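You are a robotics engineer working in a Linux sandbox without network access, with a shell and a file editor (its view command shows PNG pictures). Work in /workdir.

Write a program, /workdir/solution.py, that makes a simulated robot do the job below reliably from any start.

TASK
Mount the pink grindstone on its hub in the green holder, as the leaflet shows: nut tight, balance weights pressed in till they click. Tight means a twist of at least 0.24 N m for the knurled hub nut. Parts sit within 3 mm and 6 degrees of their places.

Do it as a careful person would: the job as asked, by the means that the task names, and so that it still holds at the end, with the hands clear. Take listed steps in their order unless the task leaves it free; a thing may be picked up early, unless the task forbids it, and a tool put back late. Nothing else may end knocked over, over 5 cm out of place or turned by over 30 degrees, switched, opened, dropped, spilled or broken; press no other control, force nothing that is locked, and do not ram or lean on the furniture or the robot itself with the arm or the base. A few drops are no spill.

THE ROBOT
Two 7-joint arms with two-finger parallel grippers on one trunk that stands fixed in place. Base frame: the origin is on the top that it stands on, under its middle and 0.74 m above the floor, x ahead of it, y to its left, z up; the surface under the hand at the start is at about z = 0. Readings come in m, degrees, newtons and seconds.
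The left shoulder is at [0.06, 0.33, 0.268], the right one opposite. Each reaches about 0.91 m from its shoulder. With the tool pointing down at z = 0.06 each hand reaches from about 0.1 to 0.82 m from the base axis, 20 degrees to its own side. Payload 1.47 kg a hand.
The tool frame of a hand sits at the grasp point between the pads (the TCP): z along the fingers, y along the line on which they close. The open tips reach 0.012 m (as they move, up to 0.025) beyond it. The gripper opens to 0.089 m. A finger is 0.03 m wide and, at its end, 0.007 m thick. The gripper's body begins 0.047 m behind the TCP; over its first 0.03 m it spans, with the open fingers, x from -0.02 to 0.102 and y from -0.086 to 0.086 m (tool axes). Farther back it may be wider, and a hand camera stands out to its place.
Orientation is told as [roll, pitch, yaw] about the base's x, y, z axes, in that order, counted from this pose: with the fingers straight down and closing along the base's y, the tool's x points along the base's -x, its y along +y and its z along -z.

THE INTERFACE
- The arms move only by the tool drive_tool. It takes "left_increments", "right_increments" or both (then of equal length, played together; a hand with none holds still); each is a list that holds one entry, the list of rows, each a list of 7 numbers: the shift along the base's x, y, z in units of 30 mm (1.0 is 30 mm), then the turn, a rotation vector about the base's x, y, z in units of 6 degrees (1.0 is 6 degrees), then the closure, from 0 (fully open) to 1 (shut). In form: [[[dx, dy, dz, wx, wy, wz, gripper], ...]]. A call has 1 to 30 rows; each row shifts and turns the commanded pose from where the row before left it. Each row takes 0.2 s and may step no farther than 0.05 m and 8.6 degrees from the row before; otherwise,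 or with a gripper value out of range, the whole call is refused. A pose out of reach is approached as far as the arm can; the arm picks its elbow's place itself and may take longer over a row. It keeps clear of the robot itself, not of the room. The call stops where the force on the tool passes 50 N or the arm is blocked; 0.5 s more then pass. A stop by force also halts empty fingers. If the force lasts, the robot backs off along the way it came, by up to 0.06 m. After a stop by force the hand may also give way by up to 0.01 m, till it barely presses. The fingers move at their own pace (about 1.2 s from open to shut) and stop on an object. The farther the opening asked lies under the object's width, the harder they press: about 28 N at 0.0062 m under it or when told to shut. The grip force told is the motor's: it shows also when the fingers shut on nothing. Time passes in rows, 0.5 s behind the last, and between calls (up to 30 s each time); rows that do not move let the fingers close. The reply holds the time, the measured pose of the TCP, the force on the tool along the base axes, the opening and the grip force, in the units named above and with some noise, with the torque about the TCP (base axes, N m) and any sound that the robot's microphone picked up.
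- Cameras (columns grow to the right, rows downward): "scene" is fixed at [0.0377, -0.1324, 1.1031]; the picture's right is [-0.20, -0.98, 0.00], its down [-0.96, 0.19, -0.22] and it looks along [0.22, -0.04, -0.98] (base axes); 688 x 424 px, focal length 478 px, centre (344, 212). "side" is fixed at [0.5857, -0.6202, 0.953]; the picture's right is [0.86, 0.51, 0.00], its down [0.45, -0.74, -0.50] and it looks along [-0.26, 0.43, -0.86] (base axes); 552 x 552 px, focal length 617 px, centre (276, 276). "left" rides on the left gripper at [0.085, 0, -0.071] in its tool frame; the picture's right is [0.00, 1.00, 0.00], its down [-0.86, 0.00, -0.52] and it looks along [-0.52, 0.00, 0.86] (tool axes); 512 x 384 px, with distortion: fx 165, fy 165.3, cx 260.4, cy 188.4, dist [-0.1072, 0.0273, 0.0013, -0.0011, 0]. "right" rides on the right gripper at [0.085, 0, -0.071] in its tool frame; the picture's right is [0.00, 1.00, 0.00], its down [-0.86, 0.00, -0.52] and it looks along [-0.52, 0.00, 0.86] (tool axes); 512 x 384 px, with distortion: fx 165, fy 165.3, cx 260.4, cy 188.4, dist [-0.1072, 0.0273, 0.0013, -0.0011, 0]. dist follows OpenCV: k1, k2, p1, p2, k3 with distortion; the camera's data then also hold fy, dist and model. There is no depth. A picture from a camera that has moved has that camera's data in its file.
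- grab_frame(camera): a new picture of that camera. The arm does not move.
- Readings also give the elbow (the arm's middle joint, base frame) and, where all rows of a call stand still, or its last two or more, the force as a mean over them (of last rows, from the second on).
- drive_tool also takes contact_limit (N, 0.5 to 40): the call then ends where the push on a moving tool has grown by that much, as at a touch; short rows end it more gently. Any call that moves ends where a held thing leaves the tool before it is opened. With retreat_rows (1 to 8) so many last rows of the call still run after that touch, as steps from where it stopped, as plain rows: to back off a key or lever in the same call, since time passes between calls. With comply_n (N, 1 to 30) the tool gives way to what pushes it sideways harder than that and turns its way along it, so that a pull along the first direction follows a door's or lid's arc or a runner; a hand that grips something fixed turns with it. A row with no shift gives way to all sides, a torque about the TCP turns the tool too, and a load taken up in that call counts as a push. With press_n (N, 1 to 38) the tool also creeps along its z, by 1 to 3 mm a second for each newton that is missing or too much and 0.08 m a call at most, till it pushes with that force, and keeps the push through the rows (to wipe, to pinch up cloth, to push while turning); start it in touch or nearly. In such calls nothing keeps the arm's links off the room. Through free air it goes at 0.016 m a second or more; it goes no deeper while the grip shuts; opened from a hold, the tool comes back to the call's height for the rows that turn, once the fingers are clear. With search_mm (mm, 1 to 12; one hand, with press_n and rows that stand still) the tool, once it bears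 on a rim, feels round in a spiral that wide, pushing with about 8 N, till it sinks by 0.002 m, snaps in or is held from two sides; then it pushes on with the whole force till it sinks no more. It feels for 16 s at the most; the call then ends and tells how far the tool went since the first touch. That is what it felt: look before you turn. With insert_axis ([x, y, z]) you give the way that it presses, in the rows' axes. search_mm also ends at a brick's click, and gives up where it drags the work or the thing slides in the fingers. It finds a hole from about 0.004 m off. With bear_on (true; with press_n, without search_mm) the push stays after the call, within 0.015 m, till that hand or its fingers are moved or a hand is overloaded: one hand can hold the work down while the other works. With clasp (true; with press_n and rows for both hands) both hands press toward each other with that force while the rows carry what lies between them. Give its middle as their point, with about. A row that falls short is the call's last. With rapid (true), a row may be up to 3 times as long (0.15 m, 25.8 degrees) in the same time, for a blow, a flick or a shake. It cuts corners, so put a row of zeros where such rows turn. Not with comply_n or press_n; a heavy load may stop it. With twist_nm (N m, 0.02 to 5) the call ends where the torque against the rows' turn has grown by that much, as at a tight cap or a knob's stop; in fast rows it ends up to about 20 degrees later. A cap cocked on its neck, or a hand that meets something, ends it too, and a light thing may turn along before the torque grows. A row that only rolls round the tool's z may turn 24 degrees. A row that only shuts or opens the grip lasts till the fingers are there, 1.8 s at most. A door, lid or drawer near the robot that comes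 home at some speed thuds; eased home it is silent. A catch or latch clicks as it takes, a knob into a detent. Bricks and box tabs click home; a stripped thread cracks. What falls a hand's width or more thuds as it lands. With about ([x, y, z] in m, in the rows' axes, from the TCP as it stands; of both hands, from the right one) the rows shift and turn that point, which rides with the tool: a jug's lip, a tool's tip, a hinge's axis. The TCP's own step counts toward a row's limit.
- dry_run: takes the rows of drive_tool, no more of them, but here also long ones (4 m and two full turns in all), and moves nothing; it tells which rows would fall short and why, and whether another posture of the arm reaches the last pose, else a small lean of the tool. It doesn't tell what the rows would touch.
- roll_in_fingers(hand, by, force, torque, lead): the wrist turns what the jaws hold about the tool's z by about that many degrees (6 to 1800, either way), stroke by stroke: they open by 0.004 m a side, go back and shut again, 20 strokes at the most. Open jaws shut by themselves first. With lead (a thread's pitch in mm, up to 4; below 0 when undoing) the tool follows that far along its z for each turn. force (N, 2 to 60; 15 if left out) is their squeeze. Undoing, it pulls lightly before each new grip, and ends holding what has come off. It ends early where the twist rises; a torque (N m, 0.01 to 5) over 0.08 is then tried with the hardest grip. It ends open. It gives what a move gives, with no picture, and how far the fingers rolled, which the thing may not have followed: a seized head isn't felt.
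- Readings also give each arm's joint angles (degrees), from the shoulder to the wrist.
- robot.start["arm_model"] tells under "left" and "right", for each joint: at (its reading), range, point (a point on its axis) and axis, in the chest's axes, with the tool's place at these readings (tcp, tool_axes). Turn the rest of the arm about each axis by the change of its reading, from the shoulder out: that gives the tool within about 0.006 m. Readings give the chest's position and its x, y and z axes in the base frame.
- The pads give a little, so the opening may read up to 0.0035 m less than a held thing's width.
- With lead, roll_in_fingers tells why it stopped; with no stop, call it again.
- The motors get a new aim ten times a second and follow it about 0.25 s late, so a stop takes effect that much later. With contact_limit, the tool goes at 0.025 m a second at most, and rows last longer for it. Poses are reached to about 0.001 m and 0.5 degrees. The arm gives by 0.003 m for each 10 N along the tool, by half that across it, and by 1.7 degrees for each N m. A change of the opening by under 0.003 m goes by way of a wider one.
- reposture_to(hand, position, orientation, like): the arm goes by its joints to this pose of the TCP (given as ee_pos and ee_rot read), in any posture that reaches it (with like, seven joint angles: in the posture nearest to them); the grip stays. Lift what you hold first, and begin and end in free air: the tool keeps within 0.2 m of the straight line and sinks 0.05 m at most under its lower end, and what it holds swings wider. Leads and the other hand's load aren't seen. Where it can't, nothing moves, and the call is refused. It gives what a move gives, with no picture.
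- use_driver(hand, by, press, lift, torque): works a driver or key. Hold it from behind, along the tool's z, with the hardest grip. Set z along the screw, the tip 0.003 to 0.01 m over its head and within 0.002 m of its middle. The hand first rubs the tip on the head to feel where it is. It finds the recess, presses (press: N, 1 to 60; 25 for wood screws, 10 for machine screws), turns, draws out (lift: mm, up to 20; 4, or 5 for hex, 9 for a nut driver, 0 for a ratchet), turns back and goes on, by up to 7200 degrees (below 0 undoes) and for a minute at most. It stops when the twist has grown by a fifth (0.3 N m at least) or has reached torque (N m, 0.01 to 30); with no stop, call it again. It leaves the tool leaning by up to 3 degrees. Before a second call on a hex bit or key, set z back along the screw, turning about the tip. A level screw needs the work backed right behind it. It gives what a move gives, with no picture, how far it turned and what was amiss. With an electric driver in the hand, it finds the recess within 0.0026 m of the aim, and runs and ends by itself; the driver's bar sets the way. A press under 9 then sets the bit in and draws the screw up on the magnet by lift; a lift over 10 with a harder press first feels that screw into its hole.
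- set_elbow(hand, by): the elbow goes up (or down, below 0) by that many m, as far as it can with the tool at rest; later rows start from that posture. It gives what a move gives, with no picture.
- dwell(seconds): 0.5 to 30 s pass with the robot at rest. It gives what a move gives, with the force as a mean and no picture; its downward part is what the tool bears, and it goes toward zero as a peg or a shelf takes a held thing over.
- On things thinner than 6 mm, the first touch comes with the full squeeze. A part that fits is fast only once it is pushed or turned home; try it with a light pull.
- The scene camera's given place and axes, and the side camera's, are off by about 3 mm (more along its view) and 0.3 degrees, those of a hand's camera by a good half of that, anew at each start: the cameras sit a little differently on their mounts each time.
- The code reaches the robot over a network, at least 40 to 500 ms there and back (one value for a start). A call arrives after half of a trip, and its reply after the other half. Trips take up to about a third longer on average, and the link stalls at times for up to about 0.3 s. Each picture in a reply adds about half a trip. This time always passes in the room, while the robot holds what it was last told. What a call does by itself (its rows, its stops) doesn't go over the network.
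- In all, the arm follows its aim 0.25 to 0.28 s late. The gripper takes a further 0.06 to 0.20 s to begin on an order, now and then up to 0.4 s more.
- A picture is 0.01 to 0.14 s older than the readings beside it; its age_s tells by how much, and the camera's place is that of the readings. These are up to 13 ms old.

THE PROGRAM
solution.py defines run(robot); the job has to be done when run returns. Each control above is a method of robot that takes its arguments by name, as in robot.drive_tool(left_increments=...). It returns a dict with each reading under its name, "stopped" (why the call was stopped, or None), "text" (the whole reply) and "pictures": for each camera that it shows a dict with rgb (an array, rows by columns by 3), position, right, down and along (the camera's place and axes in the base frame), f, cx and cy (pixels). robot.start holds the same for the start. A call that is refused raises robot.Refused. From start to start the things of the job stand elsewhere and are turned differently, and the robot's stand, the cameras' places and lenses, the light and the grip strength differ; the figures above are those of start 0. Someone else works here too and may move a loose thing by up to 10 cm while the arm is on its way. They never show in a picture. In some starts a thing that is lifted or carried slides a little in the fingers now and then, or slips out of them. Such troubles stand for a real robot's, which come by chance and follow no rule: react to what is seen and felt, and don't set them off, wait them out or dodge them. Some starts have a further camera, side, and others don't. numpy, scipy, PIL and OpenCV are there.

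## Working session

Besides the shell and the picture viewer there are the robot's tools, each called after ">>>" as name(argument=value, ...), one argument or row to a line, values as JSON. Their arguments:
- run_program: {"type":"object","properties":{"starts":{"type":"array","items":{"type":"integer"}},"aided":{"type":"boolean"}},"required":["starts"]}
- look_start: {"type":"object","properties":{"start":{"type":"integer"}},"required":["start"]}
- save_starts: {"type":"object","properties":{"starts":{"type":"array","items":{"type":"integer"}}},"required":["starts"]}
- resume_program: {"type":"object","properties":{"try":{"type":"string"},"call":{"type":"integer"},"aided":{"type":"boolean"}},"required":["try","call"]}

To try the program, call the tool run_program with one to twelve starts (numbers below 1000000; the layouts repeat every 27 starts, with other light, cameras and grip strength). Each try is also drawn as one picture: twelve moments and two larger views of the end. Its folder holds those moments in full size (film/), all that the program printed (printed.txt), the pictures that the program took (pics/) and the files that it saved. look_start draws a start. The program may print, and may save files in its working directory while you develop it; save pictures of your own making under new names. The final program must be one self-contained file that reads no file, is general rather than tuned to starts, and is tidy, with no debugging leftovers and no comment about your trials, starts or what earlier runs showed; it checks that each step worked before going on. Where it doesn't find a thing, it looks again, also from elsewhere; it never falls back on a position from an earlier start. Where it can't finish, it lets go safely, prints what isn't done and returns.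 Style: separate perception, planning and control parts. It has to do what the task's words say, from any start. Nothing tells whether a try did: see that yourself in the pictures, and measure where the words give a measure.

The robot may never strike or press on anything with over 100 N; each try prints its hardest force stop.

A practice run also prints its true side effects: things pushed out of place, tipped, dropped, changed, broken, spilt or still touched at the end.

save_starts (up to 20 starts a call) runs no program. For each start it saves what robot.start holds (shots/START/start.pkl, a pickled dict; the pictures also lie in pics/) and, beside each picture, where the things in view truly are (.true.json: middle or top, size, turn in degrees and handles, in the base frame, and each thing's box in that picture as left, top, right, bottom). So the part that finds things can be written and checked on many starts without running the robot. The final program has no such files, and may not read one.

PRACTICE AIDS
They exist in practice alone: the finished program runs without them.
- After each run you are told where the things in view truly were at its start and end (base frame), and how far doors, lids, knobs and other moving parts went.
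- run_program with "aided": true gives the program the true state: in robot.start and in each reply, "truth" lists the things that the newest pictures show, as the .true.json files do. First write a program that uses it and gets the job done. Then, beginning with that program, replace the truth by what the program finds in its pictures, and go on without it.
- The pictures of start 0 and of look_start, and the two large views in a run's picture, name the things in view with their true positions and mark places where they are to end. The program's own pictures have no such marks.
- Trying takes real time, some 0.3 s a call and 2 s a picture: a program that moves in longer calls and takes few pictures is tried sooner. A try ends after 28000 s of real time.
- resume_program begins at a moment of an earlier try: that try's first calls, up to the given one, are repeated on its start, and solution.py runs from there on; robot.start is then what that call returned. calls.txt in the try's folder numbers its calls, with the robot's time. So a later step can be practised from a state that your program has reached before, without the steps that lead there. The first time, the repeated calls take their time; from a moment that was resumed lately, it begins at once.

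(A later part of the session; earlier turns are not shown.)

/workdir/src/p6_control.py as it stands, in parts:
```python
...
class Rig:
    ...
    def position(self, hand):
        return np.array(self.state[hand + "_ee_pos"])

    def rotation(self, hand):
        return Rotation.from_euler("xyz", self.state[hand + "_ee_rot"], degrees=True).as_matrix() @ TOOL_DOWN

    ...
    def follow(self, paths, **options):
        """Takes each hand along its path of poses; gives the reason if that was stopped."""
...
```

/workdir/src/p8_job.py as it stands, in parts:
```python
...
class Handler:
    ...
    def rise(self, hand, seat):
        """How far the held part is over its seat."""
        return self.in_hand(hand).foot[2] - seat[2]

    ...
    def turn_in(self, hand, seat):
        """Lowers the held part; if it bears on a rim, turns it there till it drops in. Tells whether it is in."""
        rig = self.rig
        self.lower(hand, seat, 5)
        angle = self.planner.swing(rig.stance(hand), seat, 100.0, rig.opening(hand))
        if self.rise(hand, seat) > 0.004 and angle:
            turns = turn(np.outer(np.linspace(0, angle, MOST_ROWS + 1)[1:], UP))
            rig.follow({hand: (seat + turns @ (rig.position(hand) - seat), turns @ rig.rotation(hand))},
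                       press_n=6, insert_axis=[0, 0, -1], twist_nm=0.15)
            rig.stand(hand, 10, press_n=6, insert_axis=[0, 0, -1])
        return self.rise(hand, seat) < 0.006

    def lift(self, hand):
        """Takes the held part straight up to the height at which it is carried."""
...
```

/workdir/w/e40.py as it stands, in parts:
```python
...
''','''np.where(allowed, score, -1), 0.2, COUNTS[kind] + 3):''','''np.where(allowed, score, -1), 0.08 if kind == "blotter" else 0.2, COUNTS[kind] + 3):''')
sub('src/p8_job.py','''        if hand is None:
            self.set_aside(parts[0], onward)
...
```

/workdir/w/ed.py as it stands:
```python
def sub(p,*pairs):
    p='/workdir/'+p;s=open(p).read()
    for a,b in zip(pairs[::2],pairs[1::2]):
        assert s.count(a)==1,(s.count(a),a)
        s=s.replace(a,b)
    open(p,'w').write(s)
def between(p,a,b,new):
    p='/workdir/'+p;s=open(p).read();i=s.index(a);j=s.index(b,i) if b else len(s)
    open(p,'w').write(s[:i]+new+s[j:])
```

```bash
cd /workdir; cat src/p7_scout.py; cat w/trace.py; cat w/sm.py; cat w/build.sh; grep -n "PROPPED_IN_SOCKET" -r src
```

```text
# ======================================================================================
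# The job
# ======================================================================================

SURVEY_SIDES = {"left": (0.38, 0.2), "right": (-0.33, -0.17)}


def find_bench(rig):
    """The holder and the leaflet, with the views that showed them."""
    cameras = list(rig.robot.start["pictures"])
    views = [rig.view(camera, picture) for camera, picture in rig.robot.start["pictures"].items()]
    for _ in range(4):
        holder = find_holder(views)
        leaflet = holder and find_leaflet(views, holder)
        if leaflet:
            holder.yaw = leaflet.yaw + wrap(holder.yaw - leaflet.yaw, 90)
            feet = [chain.shoulder - [plugs, 0, 0] for chain in rig.chains.values() for plugs in (0.0, 0.05)]
            return Bench(holder, leaflet, [np.zeros(3)] + feet), views
        for hand in HANDS:
            homeward = unit((rig.chains[hand].shoulder - rig.position(hand)) * [1, 1, 0])
            rig.shift(hand, 0.05 * homeward + 0.02 * UP, contact_limit=8)
        views += rig.look(*cameras)
    raise Trouble("no picture shows the holder and the leaflet")


class Scout:
    """Takes the cameras to where they show what is needed, and keeps the knowledge of the bench fresh."""

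    def __init__(self, pilot):
        self.pilot, self.rig, self.planner, self.bench = pilot, pilot.rig, pilot.planner, pilot.planner.bench
        self.doubted = set()

    def look(self, *cameras):
        views = self.rig.look(*cameras)
        for view in views:
            view.screens = list(self.bench.parts)
        return views

    def look_from(self, eyes, hands=HANDS, pitches=(5, 20), yaws=YAWS):
        """A view from one of the given places, if a hand gets to any."""
        stance = self.pilot.reach_any([stance for hand in hands for stance in self.planner.outlooks(
            hand, eyes, pitches, self.rig.opening(hand), yaws)])
        return self.look(stance.hand) if stance else []

    def look_over(self, hand, depth, side):
        """A view from high over a place in the holder's axes, or from nearer to the holder."""
        places = [[depth * (2 * share - 1), side * share, 0.27] for share in (1.0, 0.85, 0.7, 0.5)]
        return self.look_from(self.bench.holder.to_base(places), [hand])

    def survey(self, views):
        """Calibrates the hands' cameras on the holder and finds everything on the bench."""
        bench = self.bench
        for hand, sides in SURVEY_SIDES.items():
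            for side in sides:
                views += self.look_over(hand, -0.04, side)
            views += self.circle_holder(hand)
        self.calibrate(views)
        bench.leaflet = find_leaflet(views, bench.holder) or bench.leaflet
        bench.fixtures = find_fixtures(bench, views)
        bench.note(find_loose_parts(bench, views, *bench.bounds()))
        if any(map(bench.misses, COUNTS)):
            self.search_bench()
        bench.surveyed = True

    def calibrate(self, views):
        """Fits the holder and the hands' cameras to the views, to which more are added while the fit is poor."""
        holder, errors, support = calibrate(views, self.bench.holder)
        for swerve in (-30.0, 15.0):
            if support < 0.62:
                views += [view for hand in HANDS for view in self.circle_holder(hand, swerve)]
                holder, errors, support = calibrate(views, holder)
        if support < 0.5:
            raise Trouble("the holder's edges do not fit the pictures of the hands' cameras")
        self.bench.holder, self.rig.mount_errors = holder, errors
        for view in views:
            view.remount(errors.get(view.camera, np.zeros(6)))

    def circle_holder(self, hand, swerve=0.0):
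        """Close views of the holder from four sides, in turn along the fingers and from straight above."""
        rotations, views = tool_rotation(0.0, YAWS), []
        wrists = np.copysign(1, self.rig.joints()[hand][6]) * np.array([135, 45, -45, -135]) + swerve
        for wrist, aside in zip(wrists, (0.06, 0.0, 0.06, 0.0)):
            stances = self.planner.stances(
                hand, self.bench.holder.origin + 0.105 * UP - aside * rotations[:, :, 0], rotations, np.zeros(3),
                hand_boxes(FULL_OPENING, FULL_OPENING), self.planner.obstacles(), least=0.012)
            if self.pilot.reach_any([replace(stance, cost=abs(stance.joints[6] - wrist)) for stance in stances]):
                views += self.look(hand)
        return views

    def search_bench(self):
        views = [view for hand, sides in SURVEY_SIDES.items() for side in (1.1 * sides[0], 0.6 * sides[1])
                 for depth in (-0.14, 0.08) for view in self.look_over(hand, depth, side)]
        self.bench.leaflet = find_leaflet(views + self.look("scene"), self.bench.holder) or self.bench.leaflet
        self.bench.note(find_loose_parts(self.bench, views, *self.bench.bounds()))

    def search_near(self, point):
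        """Looks afresh, from three sides, at the bench around a point."""
        point, inward, views = point * [1, 1, 0], self.bench.holder.origin - point * [1, 1, 0], []
        for offset in 0.085 * heading(self.bench.holder.yaw + np.array([70.0, 180.0, 290.0])):
            views += self.look_from([point + offset + share * inward + 0.24 * UP for share in (0.0, 0.25, 0.5)])
        self.bench.note(find_loose_parts(self.bench, views, point - 0.18, point + 0.18))

    def search_for(self, kind, points):
        """Searches round one point after another, till no part of a kind is missing."""
        while points and self.bench.misses(kind):
            self.search_near(points[0])
            points = [point for point in points if level_gap(point, points[0]) > 0.13]

    def lose(self, part):
        """Forgets a part that is not where it was thought to be; looks there, and on the way on which it slipped."""
        if part in self.bench.parts:
            self.bench.parts.remove(part)
        trail, self.pilot.trail = self.pilot.trail, []
        self.search_for(part.kind, [part.middle] + trail)

    def loose(self, kind):
        """The loose parts of a kind; at least one."""
        bench = self.bench
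        if not bench.loose(kind):
            self.search_bench()
        if not bench.loose(kind):
            spots = lattice([-0.22, 0.0, 0.22], spaced(-0.44, 0.48, 0.23), [0.0])
            self.search_for(kind, list(bench.holder.to_base(sorted(spots, key=np.linalg.norm))))
        if not bench.loose(kind):
            spots, bench.phantoms = [part.middle for part in bench.phantoms], []
            self.search_for(kind, spots)
        if not bench.loose(kind):
            raise Trouble(f"no loose {kind} is to be seen in a pose from which it can be mounted")
        return bench.loose(kind)

    @staticmethod
    def confirm(part, views):
        """Makes a part's place more exact; false if the views show that it is not there."""
        seen, support = fit_resting(views, [part], 0.004)
        if support < 0.75 * LEAST_SUPPORT[part.kind]:
            return share_in_sight(views, part) < 0.4
        part.foot, part.axis = seen.foot, seen.axis
        return True

    def expect(self, part, views):
        """Makes sure that a part and its neighbours are where they are thought to be, or else looks for them."""
        if not self.confirm(part, views):
            self.lose(part)
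            raise Setback(f"the {part.kind} is no longer where it was seen")
        strays = [stray for stray in self.strayed(views, part.middle) if stray.kind not in self.doubted]
        if strays:
            self.doubted.add(strays[0].kind)
            self.search_near(strays[0].middle)
            raise Setback(f"a {strays[0].kind} nearby did not show where it was seen")

    def strayed(self, views, point):
        """The loose parts near a point that the views should show plainly, but do not."""
        return [part for part in self.bench.loose()
                if level_gap(part.middle, point) < 0.2 and share_in_sight(views, part) == 1
                and fit_resting(views, [part], 0.004)[1] < 0.6 * LEAST_SUPPORT[part.kind]]

    def circle_stack(self, count):
        """Close views of the stack from several sides, with the nearer hand."""
        hand = min(HANDS, key=lambda hand: np.linalg.norm(self.rig.position(hand) - self.bench.holder.origin))
        views, first = [], azimuth(self.rig.rotation(hand)[:, 0])
        for bearing in first + np.arange(count) * 120.0:
            eyes = [self.bench.holder.origin + 0.05 * heading(bearing + swerve) + 0.225 * UP for swerve in (0, 35, -35)]
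            views += self.look_from(eyes, [hand], (0,), bearing + np.array([180.0, 150.0, 210.0]))
        if len(views) < 2:
            views += self.look(hand)
        return views

def _tr(kind, near):
    T = [t for t in DBG['truth'] or [] if KIND.get(t['name']) == kind]
    if not T: return ''
    t = min(T, key=lambda t: np.linalg.norm(t['centre'] - near))
    return f"ERR {((near - t['centre']) * 1000).round(1)} tilt {t['tilt']} yaw {t['yaw']}"
def _ps(p): return f"{p.kind} {(p.foot * 1000).round(1)} ax {np.degrees(p.axis[:2]).round(1)}"
def _wrapfit(name):
    f = globals()[name]
    def _w(*a, **k):
        r = f(*a, **k)
        who = traceback.extract_stack()[-2].name
        if who not in ('find_parts', 'fit_resting', 'fit_held', 'fit_stacked') and not (who in ('strayed', '<listcomp>') and r[1] > 0.8 * LEAST_SUPPORT[r[0].kind]):
            log('   FIT', who, _ps(r[0]), 's%.2f' % r[1], _tr(r[0].kind, r[0].middle))
        return r
    globals()[name] = _w
for _n in ('fit_resting', 'fit_held', 'fit_stacked', 'fit_part'): _wrapfit(_n)
def _show(x):
    if isinstance(x, Part): return _ps(x)
    if isinstance(x, Stance): return f"{x.hand} {(x.position * 1000).round()} yaw {wrap(azimuth(x.rotation[:, 1]) - 90):.0f} pitch {np.degrees(np.arctan2(x.rotation[2, 0], -x.rotation[2, 2])):.0f} c{x.cost:.1f}"
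    if isinstance(x, (list, tuple)): return '[' + '; '.join(map(_show, x)) + ']'
    if isinstance(x, View): return 'v%d' % x.id
    if isinstance(x, (float, np.floating)): return '%.4f' % x
    return str(x) if isinstance(x, (str, int, bool, np.bool_, np.ndarray, Cradle, type(None))) else '.'
def _wrapm(cls, name, before=True):
    f = getattr(cls, name) if cls else globals()[name]
    def _w(*a, **k):
        if before: log('>>', name, _show(a[1:]))
        r = f(*a, **k)
        if r is not None: log('<<', name, _show(r))
        return r
    setattr(cls, name, _w) if cls else globals().__setitem__(name, _w)
for _c, _ns in ((Handler, 'grasp set_aside nudge release press'), (Rig, 'feel_way'), (Scout, 'search_near search_bench'), (Bench, 'note'), (StoneBearer, 'take'), (Job, 'inspect inspect_weight inspect_nut press_home')):
    for _n in _ns.split(): _wrapm(_c, _n)
for _c, _ns in ((Handler, 'rise'), (None, 'find_holes')):
    for _n in _ns.split(): _wrapm(_c, _n, False)
_cal = calibrate
def calibrate(views, holder):
    r = _cal(views, holder); log('CALIB', r)
    pickle.dump(dict(holder=(r[0].origin, r[0].yaw), errors=r[1]), open('calib.pkl', 'wb'))
    return r
_conf = Scout.confirm
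def _w(part, views):
    log('   SHARE', part.kind, '%.2f' % share_in_sight(views, part)); return _conf(part, views)
Scout.confirm = staticmethod(_w)
_cg = Handler.check_grip
def _w(self, hand):
    h = self.pilot.held[hand]; _cg(self, hand); g = self.pilot.held[hand]
    log('   HELD', h.kind, 'moved', ((g.middle - h.middle) * 1000).round(1), 'pitch %.1f -> %.1f' % (pitch_of(h), pitch_of(g)), 'before:', _tr(h.kind, h.moved(self.rig.rotation(hand), self.rig.position(hand)).middle))
Handler.check_grip = _w
def print(*a):
    log('##', *a)
    if not str(a[0]).lower().startswith('done'): builtins.print(*a)
_run = run
def run(robot):
    try: _run(robot)
    except Exception:
        log(traceback.format_exc()); builtins.print('CRASH', traceback.format_exc().splitlines()[-1])
import sys,glob,re
for d in sorted(glob.glob(f'/workdir/runs/{sys.argv[1]}_start*'),key=lambda d:int(d.split('start')[-1])):
    o=[]
    for l in open(d+'/log.txt'):
        l=l.strip()
        if l.startswith('## Done'): o.append('|')
        elif l.startswith('## Setback'): o.append('{'+l[12:70]+'}')
        elif l.startswith('##'): o.append('{'+l[3:90]+'}')
        elif l.startswith('>> grasp'): m=re.search(r'\[(\w\w).*?; (\w).*pitch (-?\d+)',l);o.append(m[1]+':'+m[2]+m[3])
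        elif l.startswith('>> take'): o.append('st:'+re.search(r'touch=([-.\d]+)',l)[1])
        elif l.startswith('<<') and l.endswith('False'): o.append('!'+l.split()[1])
        elif l.startswith(('>> set_aside','>> nudge','>> search','>> press','>> feel_way')): o.append(l.split()[1])
        elif 'search_mm' in l: o.append('srch')
        elif l.startswith('> heard'): o.append('('+l[9:]+')')
        elif l.startswith('HELD'):
            m=re.search(r'moved \[(.*?)\]',l);v=max(abs(float(x)) for x in m[1].split())
            if v>1.5: o.append('slid%.0f'%v)
        elif l.startswith('REFUSED'): o.append('REF')
        elif 'STOP' in l and not re.search('force on the tool|sank|twist at|torque grew|held thing',l): o.append('STOP:'+l.split('STOP')[1][:60])
        elif 'Traceback' in l: o.append('CRASH')
    print(d.split('start')[-1],*o)
#!/bin/bash
cd /workdir; cat src/p[0-9]*.py "$@" > solution.py; python3 -m py_compile solution.py && wc -l solution.py
src/p4_find.py:7:PROPPED_IN_SOCKET = ((0.036, 45, -0.005), (0.036, 58, 0.004), (0.036, 71, 0.012), (0.036, 84, 0.019))
src/p4_find.py:63:    props = PROPPED_ON_STONE if bench.stack("stone") else PROPPED_IN_SOCKET if kind == "hub" else PROPPED_ON_PLATE
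```

```bash
cd /workdir; cat src/p3_fit.py; sed -n 1,161p src/p4_find.py
```

```text
def pierced(shape, points, eye, nearest):
    """Which lines from points to the eye (part's axes) run through the part, from `nearest` of the way on."""
    rays = eye - points + 1e-12
    closest = -(points * rays)[:, :2].sum(axis=1) / (rays[:, :2] ** 2).sum(axis=1)
    hit = np.zeros(len(points), bool)
    for radius, bottom, top in shape.sections:
        ends = np.sort([(z - points[:, 2]) / rays[:, 2] for z in (bottom + 1e-5, top - 1e-5)], axis=0)
        first, last = np.clip(ends, nearest, 1)
        radii = [level_gap(points + rays * way[:, None], 0) for way in (first, last, np.clip(closest, first, last))]
        hit |= (last > first) & (radii[2] < radius - 1e-4) & (np.maximum(*radii[:2]) > shape.bore + 1e-4)
    return hit


def in_sight(view, points, kind):
    """Which points of a part are hidden neither by the robot nor, well before them, by other parts."""
    seen = view.sees(points)
    for part in view.screens:
        if part.kind != kind or (kind == "weight" and part.mounted):
            local = (np.vstack([points, view.origin]) - part.foot) @ part.frame
            seen &= ~pierced(part.shape, local[:-1], local[-1], 0.06)
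    return seen


def outline(view, part):
    """The part's edges that a view shows, in the part's axes: points and the edges' directions.

    Only steel parts show clear edges within their silhouette.
    """
    shape, frame = part.shape, part.frame
    eye = (view.origin - part.foot) @ frame
    round_sections = shape.sections[1:] if part.kind == "hub" else shape.sections
    points, directions = [], []
    for radius, bottom, top in round_sections + (((shape.bore, 0.0, shape.height),) if shape.bore else ()):
        around = heading(np.linspace(0, 360, int(np.clip(radius * 2500, 20, 90)), endpoint=False))
        for height in (bottom, top):
            points.append(around * radius + height * UP)
            directions.append(np.cross(UP, around) * (-1 if radius == shape.bore else 1) * np.sign(eye[2] - height))
        if level_gap(eye, 0) > radius != shape.bore:
            heights = spaced(bottom, top, 0.002 / max(level_gap(unit(eye), 0), 0.1))[1:-1]
            for side in (-1, 1):
                bearing = azimuth(eye) + side * np.degrees(np.arccos(radius / level_gap(eye, 0)))
                points.append(heading(bearing) * radius + np.outer(heights, UP))
                directions.append(np.tile(side * UP, (len(heights), 1)))
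    points, directions = np.vstack(points), np.vstack(directions)
    shown = ~pierced(shape, points, eye, 0.0 if part.kind in ("hub", "nut") else -1.0)
    shown &= in_sight(view, points @ frame.T + part.foot, part.kind)
    return points[shown], directions[shown]


def edge_pixels(view, points, directions):
    """Where edges lie in the picture, and their normals there."""
    pixels = view.project(points)
    along = unit(view.project(points + 1e-4 * directions) - pixels)
    return pixels, along[:, ::-1] * [-1, 1]


def edge_support(view, pixels, normals):
    """How clearly the picture shows an edge with that normal at each pixel, from 0 to 1."""
    excess = np.maximum(view.contrast(pixels, normals) - view.contrast(pixels, normals[:, ::-1] * [-1, 1]), 0)
    return excess / (excess + 0.05 * (view.sample(pixels).mean(axis=-1) + 0.2))


def seek_edges(view, points, directions, reach):
    """For each model edge, the picture's edge within `reach` pixels: where, normal and weight."""
    pixels, normals = edge_pixels(view, points, directions)
    offsets = np.arange(-reach - 0.25, reach + 0.3, 0.25)
    profile = view.contrast(pixels[:, None] + offsets[:, None] * normals[:, None], normals[:, None])
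    profile = ndimage.gaussian_filter1d(profile, 1.0, axis=1, mode="nearest")
    before, middle, after = profile[:, :-2], profile[:, 1:-1], profile[:, 2:]
    merit = middle * (middle >= before) * (middle > after) * np.exp(-0.5 * (offsets[1:-1] / reach) ** 2)
    best = np.arange(len(pixels)), merit.argmax(axis=1)
    bend = np.maximum(2 * middle[best] - before[best] - after[best], 1e-9)
    offset = offsets[1:-1][best[1]] + 0.125 * np.clip((after[best] - before[best]) / bend, -1, 1)
    found = pixels + offset[:, None] * normals
    return found, normals, edge_support(view, found, normals) * (merit[best] > 0)


def seek_outline(view, points, directions, reach):
    """As seek_edges, but all the edges shift, grow and turn together, which is surer from afar."""
    pixels, normals = edge_pixels(view, points, directions)
    arms, shifts = pixels - pixels.mean(axis=0), lattice(*[spaced(-reach, reach, 1.0)] * 2)
    trials = np.vstack([pixels + growth * arms + twist * arms[:, ::-1] * [-1, 1] + shifts[:, None]
                        for growth, twist in lattice(spaced(-0.075, 0.075, 0.025), [-0.03, 0.0, 0.03])])
    return trials[edge_support(view, trials, normals).mean(axis=1).argmax()], normals, np.full(len(pixels), 0.1)


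FINE_STAGES = ((seek_edges, 2.0), (seek_edges, 1.25))


def settle(model, spreads, stages):
    """Parameters near zero with which the edges of model(parameters) lie on those of the pictures."""
    spreads = np.append(spreads, 0.5)
    scaled = np.zeros(len(spreads))
    for seek, reach in stages:
        targets = [seek(*edges, reach) for edges in model((scaled * spreads)[:-1])]

        def misses(trial):
            *parameters, swell = trial * spreads
            rows = [(((view.project(points) - found) * normals).sum(axis=1) + swell) * weights
                    for (view, points, _), (found, normals, weights) in zip(model(np.array(parameters)), targets)]
            return np.concatenate(rows + [0.3 * trial * targets[0][2].max()])

        scaled = least_squares(misses, scaled, loss="cauchy", f_scale=0.3, max_nfev=12).x
    return (scaled * spreads)[:-1]


def colour_fits(views, part):
    """A blotter has the outline of both flanges, but it alone is blue."""
    if part.kind not in ("blotter", "flange"):
        return True
    points = (0.023 * heading(np.arange(0.0, 360.0, 15.0)) + part.shape.height * UP) @ part.frame.T + part.foot
    blue = np.concatenate([likeness(view.sample(view.project(points)), "blue")[in_sight(view, points, part.kind)]
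                           for view in views])
    return len(blue) == 0 or (blue.mean() > 0.45) == (part.kind == "blotter")


def fit_part(views, guesses, slides, reach, pivots=()):
    """The pose near one of the guesses whose edges the pictures show best, and how well.

    The part may shift along `slides` (by `reach` along the first two) and turn about `pivots`.
    """
    slides, pivots = np.array(slides), np.reshape(pivots, (-1, 3))
    step = min(view.pixel_size(guesses[0].middle) for view in views)
    shifts = lattice(*[spaced(-reach, reach, step)] * 2) @ slides[:2]

    def edges(part):
        found = [(view, *outline(view, part)) for view in views]
        return [(view, points @ part.frame.T + part.foot, directions @ part.frame.T)
                for view, points, directions in found if len(points) >= 8]

    def support(part, offsets):
        rows = [edge_support(view, view.project(points + offsets[:, None]), edge_pixels(view, points, directions)[1])
                for view, points, directions in edges(part)]
        return np.hstack(rows).mean(axis=1) if rows else np.zeros(len(offsets))

    scores = np.array([support(guess, shifts) for guess in guesses])
    guess, shift = np.unravel_index(scores.argmax(), scores.shape)
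    start = guesses[guess].moved(np.eye(3), shifts[shift])
    shown = edges(start)
    if not shown or not scores.any():
        return guesses[0], 0.0

    def motion(parameters):
        rotation = turn(parameters[len(slides):] @ pivots)
        return rotation, start.middle - rotation @ start.middle + parameters[:len(slides)] @ slides

    def model(parameters):
        rotation, offset = motion(parameters)
        return [(view, points @ rotation.T + offset, directions @ rotation.T) for view, points, directions in shown]

    stages = ((seek_edges, 8.0), (seek_edges, 4.0)) * (start.kind == "stone") + FINE_STAGES
    part = start.moved(*motion(settle(model, [0.003] * len(slides) + [8.0] * len(pivots), stages)))
    return part, float(support(part, np.zeros((1, 3)))[0]) if colour_fits(views, part) else 0.0


def holder_edges(view, holder):
    """The plate's silhouette and the collar's upper edge, in the holder's axes."""
    eye = holder.to_local(view.origin)
    points, directions = [], []
    for outward in heading(np.arange(0.0, 360.0, 90.0)):
        along = np.cross(UP, outward)
        for half, height in ((PLATE_HALF, PLATE_TOP * (eye @ outward < PLATE_HALF)), (COLLAR_HALF, COLLAR_TOP)):
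            points.append(half * (outward + np.outer(np.linspace(-0.8, 0.8, 14), along)) + height * UP)
            directions.append(np.tile(along, (14, 1)))
    points, directions = np.vstack(points), np.vstack(directions)
    shown = view.sees(holder.to_base(points)) & ~pierced(Shape(((0.034, 0.0, COLLAR_TOP),)), points, eye, 0.0)
    return points[shown], directions[shown]


def calibrate(views, holder):
    """The holder's exact place and each hand camera's mounting error, and how well both cameras bear that out."""
    near = [view for view in views if view.camera in HANDS and view.pixel_size(holder.origin) < 0.0022]
    shown = [entry for entry in ((view, *holder_edges(view, holder)) for view in near) if len(entry[1]) > 40]
    if {view.camera for view, _, _ in shown} != set(HANDS):
        return holder, {}, 0.0

    def unpack(parameters):
        place = Place(holder.origin + [*parameters[:2], 0], holder.yaw + parameters[2])
        return place, dict(zip(HANDS, parameters[3:].reshape(2, 6)))

    def model(parameters):
        place, errors = unpack(parameters)
        for view, _, _ in shown:
            view.remount(errors[view.camera])
        return [(view, place.to_base(points), place.to_base(directions) - place.origin)
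                for view, points, directions in shown]

    def support(parameters):
        return min(np.median([edge_support(view, *edge_pixels(view, *edges)).mean()
                              for view, *edges in model(parameters) if view.camera == hand]) for hand in HANDS)

    spreads = [0.01, 0.01, 5.0] + 2 * ([0.002, 0.002, 0.003] + [0.2] * 3)
    best = max((settle(model, spreads, ((seek_outline, reach), (seek_outline, 5.0), (seek_edges, 3.0)) + FINE_STAGES)
                for reach in (5.0, 10.0, 18.0)), key=support)
    return *unpack(best), support(best)


LEVEL = np.eye(3)[:2]
LEAST_SUPPORT = {"stone": 0.45, "blotter": 0.5, "flange": 0.42, "hub": 0.33, "nut": 0.4, "weight": 0.45}
SURE_SUPPORT = {"stone": 0.6, "blotter": 0.76, "flange": 0.65, "hub": 0.55, "nut": 0.62, "weight": 0.8}
# How a fallen part may lean on the holder or the stack: its low edge's height, its lean, its distance from their axis.
PROPPED_IN_SOCKET = ((0.036, 45, -0.005), (0.036, 58, 0.004), (0.036, 71, 0.012), (0.036, 84, 0.019))
PROPPED_ON_PLATE = ((0.004, 33, 0.056), (PLATE_TOP, 49, 0.048), (PLATE_TOP, 65, 0.038))
PROPPED_ON_STONE = ((UPPER_BLOTTER_SEAT, 18, 0.033), (UPPER_BLOTTER_SEAT, 31, 0.026), (UPPER_BLOTTER_SEAT, 43, 0.016))


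def best_views(views, point):
    """The hand cameras' views that show a point best."""
    shown = [view for view in views
             if view.camera in HANDS and view.sees(point[None])[0] and unit(view.origin - point)[2] > 0.45]
    return sorted(shown, key=lambda view: view.pixel_size(point) / unit(view.origin - point)[2])[:3]


def share_in_sight(views, part, count=1):
    """How much of a part so many of the views would show, if it were where it is thought to be."""
    points = part_spheres(part)[::5, :3]
    shares = [in_sight(view, points, part.kind).mean() for view in best_views(views, part.middle)]
    return sorted(shares + [0.0] * count)[-count]


def leaning(part, step, most):
    """The part as it is, and turned about its middle in all directions by whole steps."""
    vectors = sorted(lattice(*[spaced(-most, most, step)] * 2) @ LEVEL, key=np.linalg.norm)
    rotations = turn([vector for vector in vectors if np.linalg.norm(vector) < most + 1])
    return [part.moved(rotation, part.middle - rotation @ part.middle) for rotation in rotations]


def resting_poses(kind, point, lean, step=15.0):
    """A part that rests with a lean and its middle over a point, in directions that lie a step apart."""
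    shape = SHAPES[kind]
    axes = turn(lean * heading(np.arange(0.0, 360.0, step if lean % 180 else 360.0))) @ UP
    return [Part(kind, point + shape.rest_height(lean) * UP - shape.height / 2 * axis * [1, 1, 0], axis)
            for axis in axes]


def fit_resting(views, poses, reach):
    """The pose, near the given ones and on their level, that the pictures show; and how clearly."""
    views = best_views(views, poses[0].middle)
    return fit_part(views, poses, LEVEL, reach, [UP]) if views else (poses[0], 0.0)


def fit_fallen(views, kind, point):
    """The pose of a part that has toppled near a point, or else lies there aslant on something; and how clearly."""
    shape, views = SHAPES[kind], best_views(views, point)
    if shape.toppled:
        step = 7.5 if kind == "hub" else 15.0
        poses = [pose for lean in shape.toppled for pose in resting_poses(kind, point, lean, step)]
        return fit_resting(views, poses, 0.007 + 0.15 * shape.height)
    poses = [pose for height in (0.003, 0.011, 0.019, 0.027)
             for pose in leaning(Part(kind, point * [1, 1, 0] + height * UP), 13, 39) if -0.004 < pose.ground]
    return fit_part(views, poses, np.eye(3), 0.01, LEVEL) if len(views) > 1 else (poses[0], 0.0)


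def find_propped(bench, views, kind):
    """A part that leans on the holder or the stack, after a measure of how sure that is; if there is one."""
    origin = bench.holder.origin
    views = best_views(views, origin + COLLAR_TOP * UP)
    props = PROPPED_ON_STONE if bench.stack("stone") else PROPPED_IN_SOCKET if kind == "hub" else PROPPED_ON_PLATE
    poses = [pose.moved(np.eye(3), aside * heading(azimuth(pose.axis)))
             for height, lean, aside in props for pose in resting_poses(kind, origin + height * UP, lean)]
    part, support = fit_part(views, poses, np.eye(3), 0.01, LEVEL) if len(views) > 1 else (None, 0.0)
    return [(support, part)] if support > 0.8 * SURE_SUPPORT[kind] else []


def find_parts(bench, chart, kind, allowed):
    """The parts of a kind that rest where that is allowed, each after a measure of how sure that is."""
    peaks, found = [], []
    for height, level in bench.levels(kind, chart.points):
        score = np.max([chart.match(name, lift=height) for name in (kind, "lying " + kind) if name in PATTERNS], axis=0)
        peaks += [(point + height * UP, value) for point, value in chart.peaks(np.where(allowed & level, score, -1))]
    for rank, (point, value) in enumerate(sorted(peaks, key=lambda peak: -peak[1])[:14]):
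        enough = 1.2 * (SURE_SUPPORT if rank < COUNTS[kind] + 4 else LEAST_SUPPORT)[kind] + 0.05
        sure = [part for sureness, part in found if sureness > enough]
        if len(sure) >= bench.unmounted(kind):
            break
        if any(level_gap(part.middle, point) < part.shape.radius for part in sure):
            continue
        part, support = fit_resting(chart.views, [Part(kind, point)], 0.009)
        if support < SURE_SUPPORT[kind] or (kind == "blotter" and bench.surveyed):
            fallen, more = fit_fallen(chart.views, kind, point)
            part, support = (fallen, more - 0.04) if more - 0.04 > support else (part, support)
        witnesses = 1 if support > SURE_SUPPORT[kind] else 2
        if support > LEAST_SUPPORT[kind] and share_in_sight(chart.views, part, witnesses) > 0.5:
            found.append((support + 0.3 * value, part))
    return found


def find_fixtures(bench, views):
    chart = Chart(views, *bench.bounds(), 0.003)
    allowed, any_yaw = bench.covers(chart.points, 0.06), np.arange(0.0, 180.0, 6.0)
    yaws = {"crate": bench.holder.yaw + np.array([0, 90]), "block": any_yaw, "board": any_yaw}
    found = {name: chart.best_place(name, yaws[name], allowed) for name in yaws}
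    return {name: place for name, (place, score) in found.items() if score > 0.3}


def is_distinct(part, sureness, found, bench):
    """Whether a find is not merely something found already, mounted, fixed, or known to be of another kind."""
    rivals = [known for known in bench.loose() if known.kind != part.kind and sureness < SURE_SUPPORT[part.kind] + 0.1]
    fixed = [known for known in bench.stack() + bench.phantoms if known.kind == part.kind]
    within = bench.stack("flange") if part.kind == "weight" else []
    return (all(level_gap(part.middle, known.middle) > 0.011 for known in found)
            and all(level_gap(part.middle, known.middle) > known.shape.radius + 0.003 for known in within)
            and all(level_gap(part.middle, known.middle) > 0.025 for known in rivals)
            and all(np.linalg.norm(part.foot - known.foot) > 0.009 for known in fixed))


def find_loose_parts(bench, views, low, high):
    """The parts that the views show within a rectangle, as many as are still to be mounted."""
    chart = Chart(views, low, high, 0.002)
    allowed, parts = bench.open_at(chart.points), []
    for kind in sorted(COUNTS, key=bench.misses, reverse=True):
        wanted = len(parts) + bench.unmounted(kind)
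        found = find_parts(bench, chart, kind, allowed)
        if kind in ("hub", "blotter", "flange") and bench.surveyed and bench.misses(kind):
            found += find_propped(bench, views, kind)
        for sureness, part in sorted(found, key=lambda entry: -entry[0]):
            if len(parts) < wanted and bench.open_at(part.middle) and is_distinct(part, sureness, parts, bench):
                parts.append(part)
                allowed &= level_gap(chart.points, part.middle) > min(part.shape.radius + 0.004, 0.045)
                for view in views if kind == "stone" else ():
                    view.screens = view.screens + [part]
    return parts


def fit_held(views, part, closing):
    """A part between fingers that close along the given line, after it may have slid down in them."""
    slides = [UP, 0.15 * closing]
    _, unmoved = fit_part(views, [part], 0.2 * np.array(slides), 0.004)
    slid, support = fit_part(views, [part.moved(np.eye(3), -0.006 * UP)], slides, 0.007)
    return (slid, support) if support > unmoved + 0.05 else (part, unmoved)


def fit_stacked(views, kind, origin, heights):
    """The pose of a part on or near the holder's axis: upright at one of the heights, or caught at a slant."""
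    fits = [fit_part(views, [Part(kind, origin + height * UP) for height in heights], np.eye(3), 0.008, LEVEL)]
    if fits[0][1] < SURE_SUPPORT[kind]:
        caught = {"hub": COLLAR_TOP, "nut": STUD_TOP}.get(kind, SPIGOT_TOP) - 0.003
        slanted = [pose for height in (caught, caught - 0.008)
                   for pose in leaning(Part(kind, origin + height * UP), 10, 40 if kind == "blotter" else 30)]
        fits.append(fit_part(views, slanted, np.eye(3), 0.008, LEVEL))
    return max(fits, key=lambda fit: fit[1])


def find_holes(views, flange):
    """The middles of the flange's three holes, and how clearly they show."""
    angles, around = np.arange(0.0, 120.0, 0.5), heading(np.arange(0.0, 360.0, 20.0))
    middles = flange.foot + flange.shape.height * UP + HOLE_CIRCLE * heading(angles[:, None] + [0, 120, 240])
    points = middles[:, :, None] + np.vstack([0.003 * around, 0.0038 * around])
    directions = np.broadcast_to(np.cross(UP, np.tile(around, (2, 1))), points.shape).reshape(-1, 3)
    points, total, count = points.reshape(-1, 3), 0.0, 1.0
    for view in views:
        seen = in_sight(view, points, "flange").reshape(len(angles), -1)
        total += (seen * edge_support(view, *edge_pixels(view, points, directions)).reshape(seen.shape)).sum(axis=1)
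        count += seen.sum(axis=1)
    support = ndimage.gaussian_filter1d(total / count, 3, mode="wrap")
    return middles[support.argmax()], support.max() - np.median(support)
```

```bash
cd /workdir/w; cat > e90.py <<'EOF'
from ed import *
sub('src/p8_job.py', '''        """Lowers the held part; if it bears on a rim, turns it there till it drops in. Tells whether it is in."""
        rig = self.rig
''', '''        """Lowers the held part; if it bears on a rim, turns it there. Tells whether it has entered or caught."""
        rig, caught = self.rig, None
''', '''            rig.follow({hand: (seat + turns @ (rig.position(hand) - seat), turns @ rig.rotation(hand))},
                       press_n=6, insert_axis=[0, 0, -1], twist_nm=0.15)
''', '''            caught = rig.follow({hand: (seat + turns @ (rig.position(hand) - seat), turns @ rig.rotation(hand))},
                                press_n=6, insert_axis=[0, 0, -1], twist_nm=0.15)
''', '''        return self.rise(hand, seat) < 0.006

    def lift''', '''        return bool(caught) or self.rise(hand, seat) < 0.006

    def lift''')
sub('src/p4_find.py', '''PROPPED_IN_SOCKET = ((0.036, 45, -0.005),''', '''PROPPED_IN_SOCKET = ((0.036, 45, -0.005),''')
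EOF
python3 e90.py; cd ..; w/build.sh w/dbg.py w/trace.py; sed -n 177,192p src/p8_job.py
```

```text
2642 solution.py
    def turn_in(self, hand, seat):
        """Lowers the held part; if it bears on a rim, turns it there. Tells whether it has entered or caught."""
        rig, caught = self.rig, None
        self.lower(hand, seat, 5)
        angle = self.planner.swing(rig.stance(hand), seat, 100.0, rig.opening(hand))
        if self.rise(hand, seat) > 0.004 and angle:
            turns = turn(np.outer(np.linspace(0, angle, MOST_ROWS + 1)[1:], UP))
            caught = rig.follow({hand: (seat + turns @ (rig.position(hand) - seat), turns @ rig.rotation(hand))},
                                press_n=6, insert_axis=[0, 0, -1], twist_nm=0.15)
            rig.stand(hand, 10, press_n=6, insert_axis=[0, 0, -1])
        return bool(caught) or self.rise(hand, seat) < 0.006

    def lift(self, hand):
        """Takes the held part straight up to the height at which it is carried."""
        self.rig.shift(hand, (CARRY_HEIGHT - self.in_hand(hand).foot[2]) * UP, speed=0.025)
```

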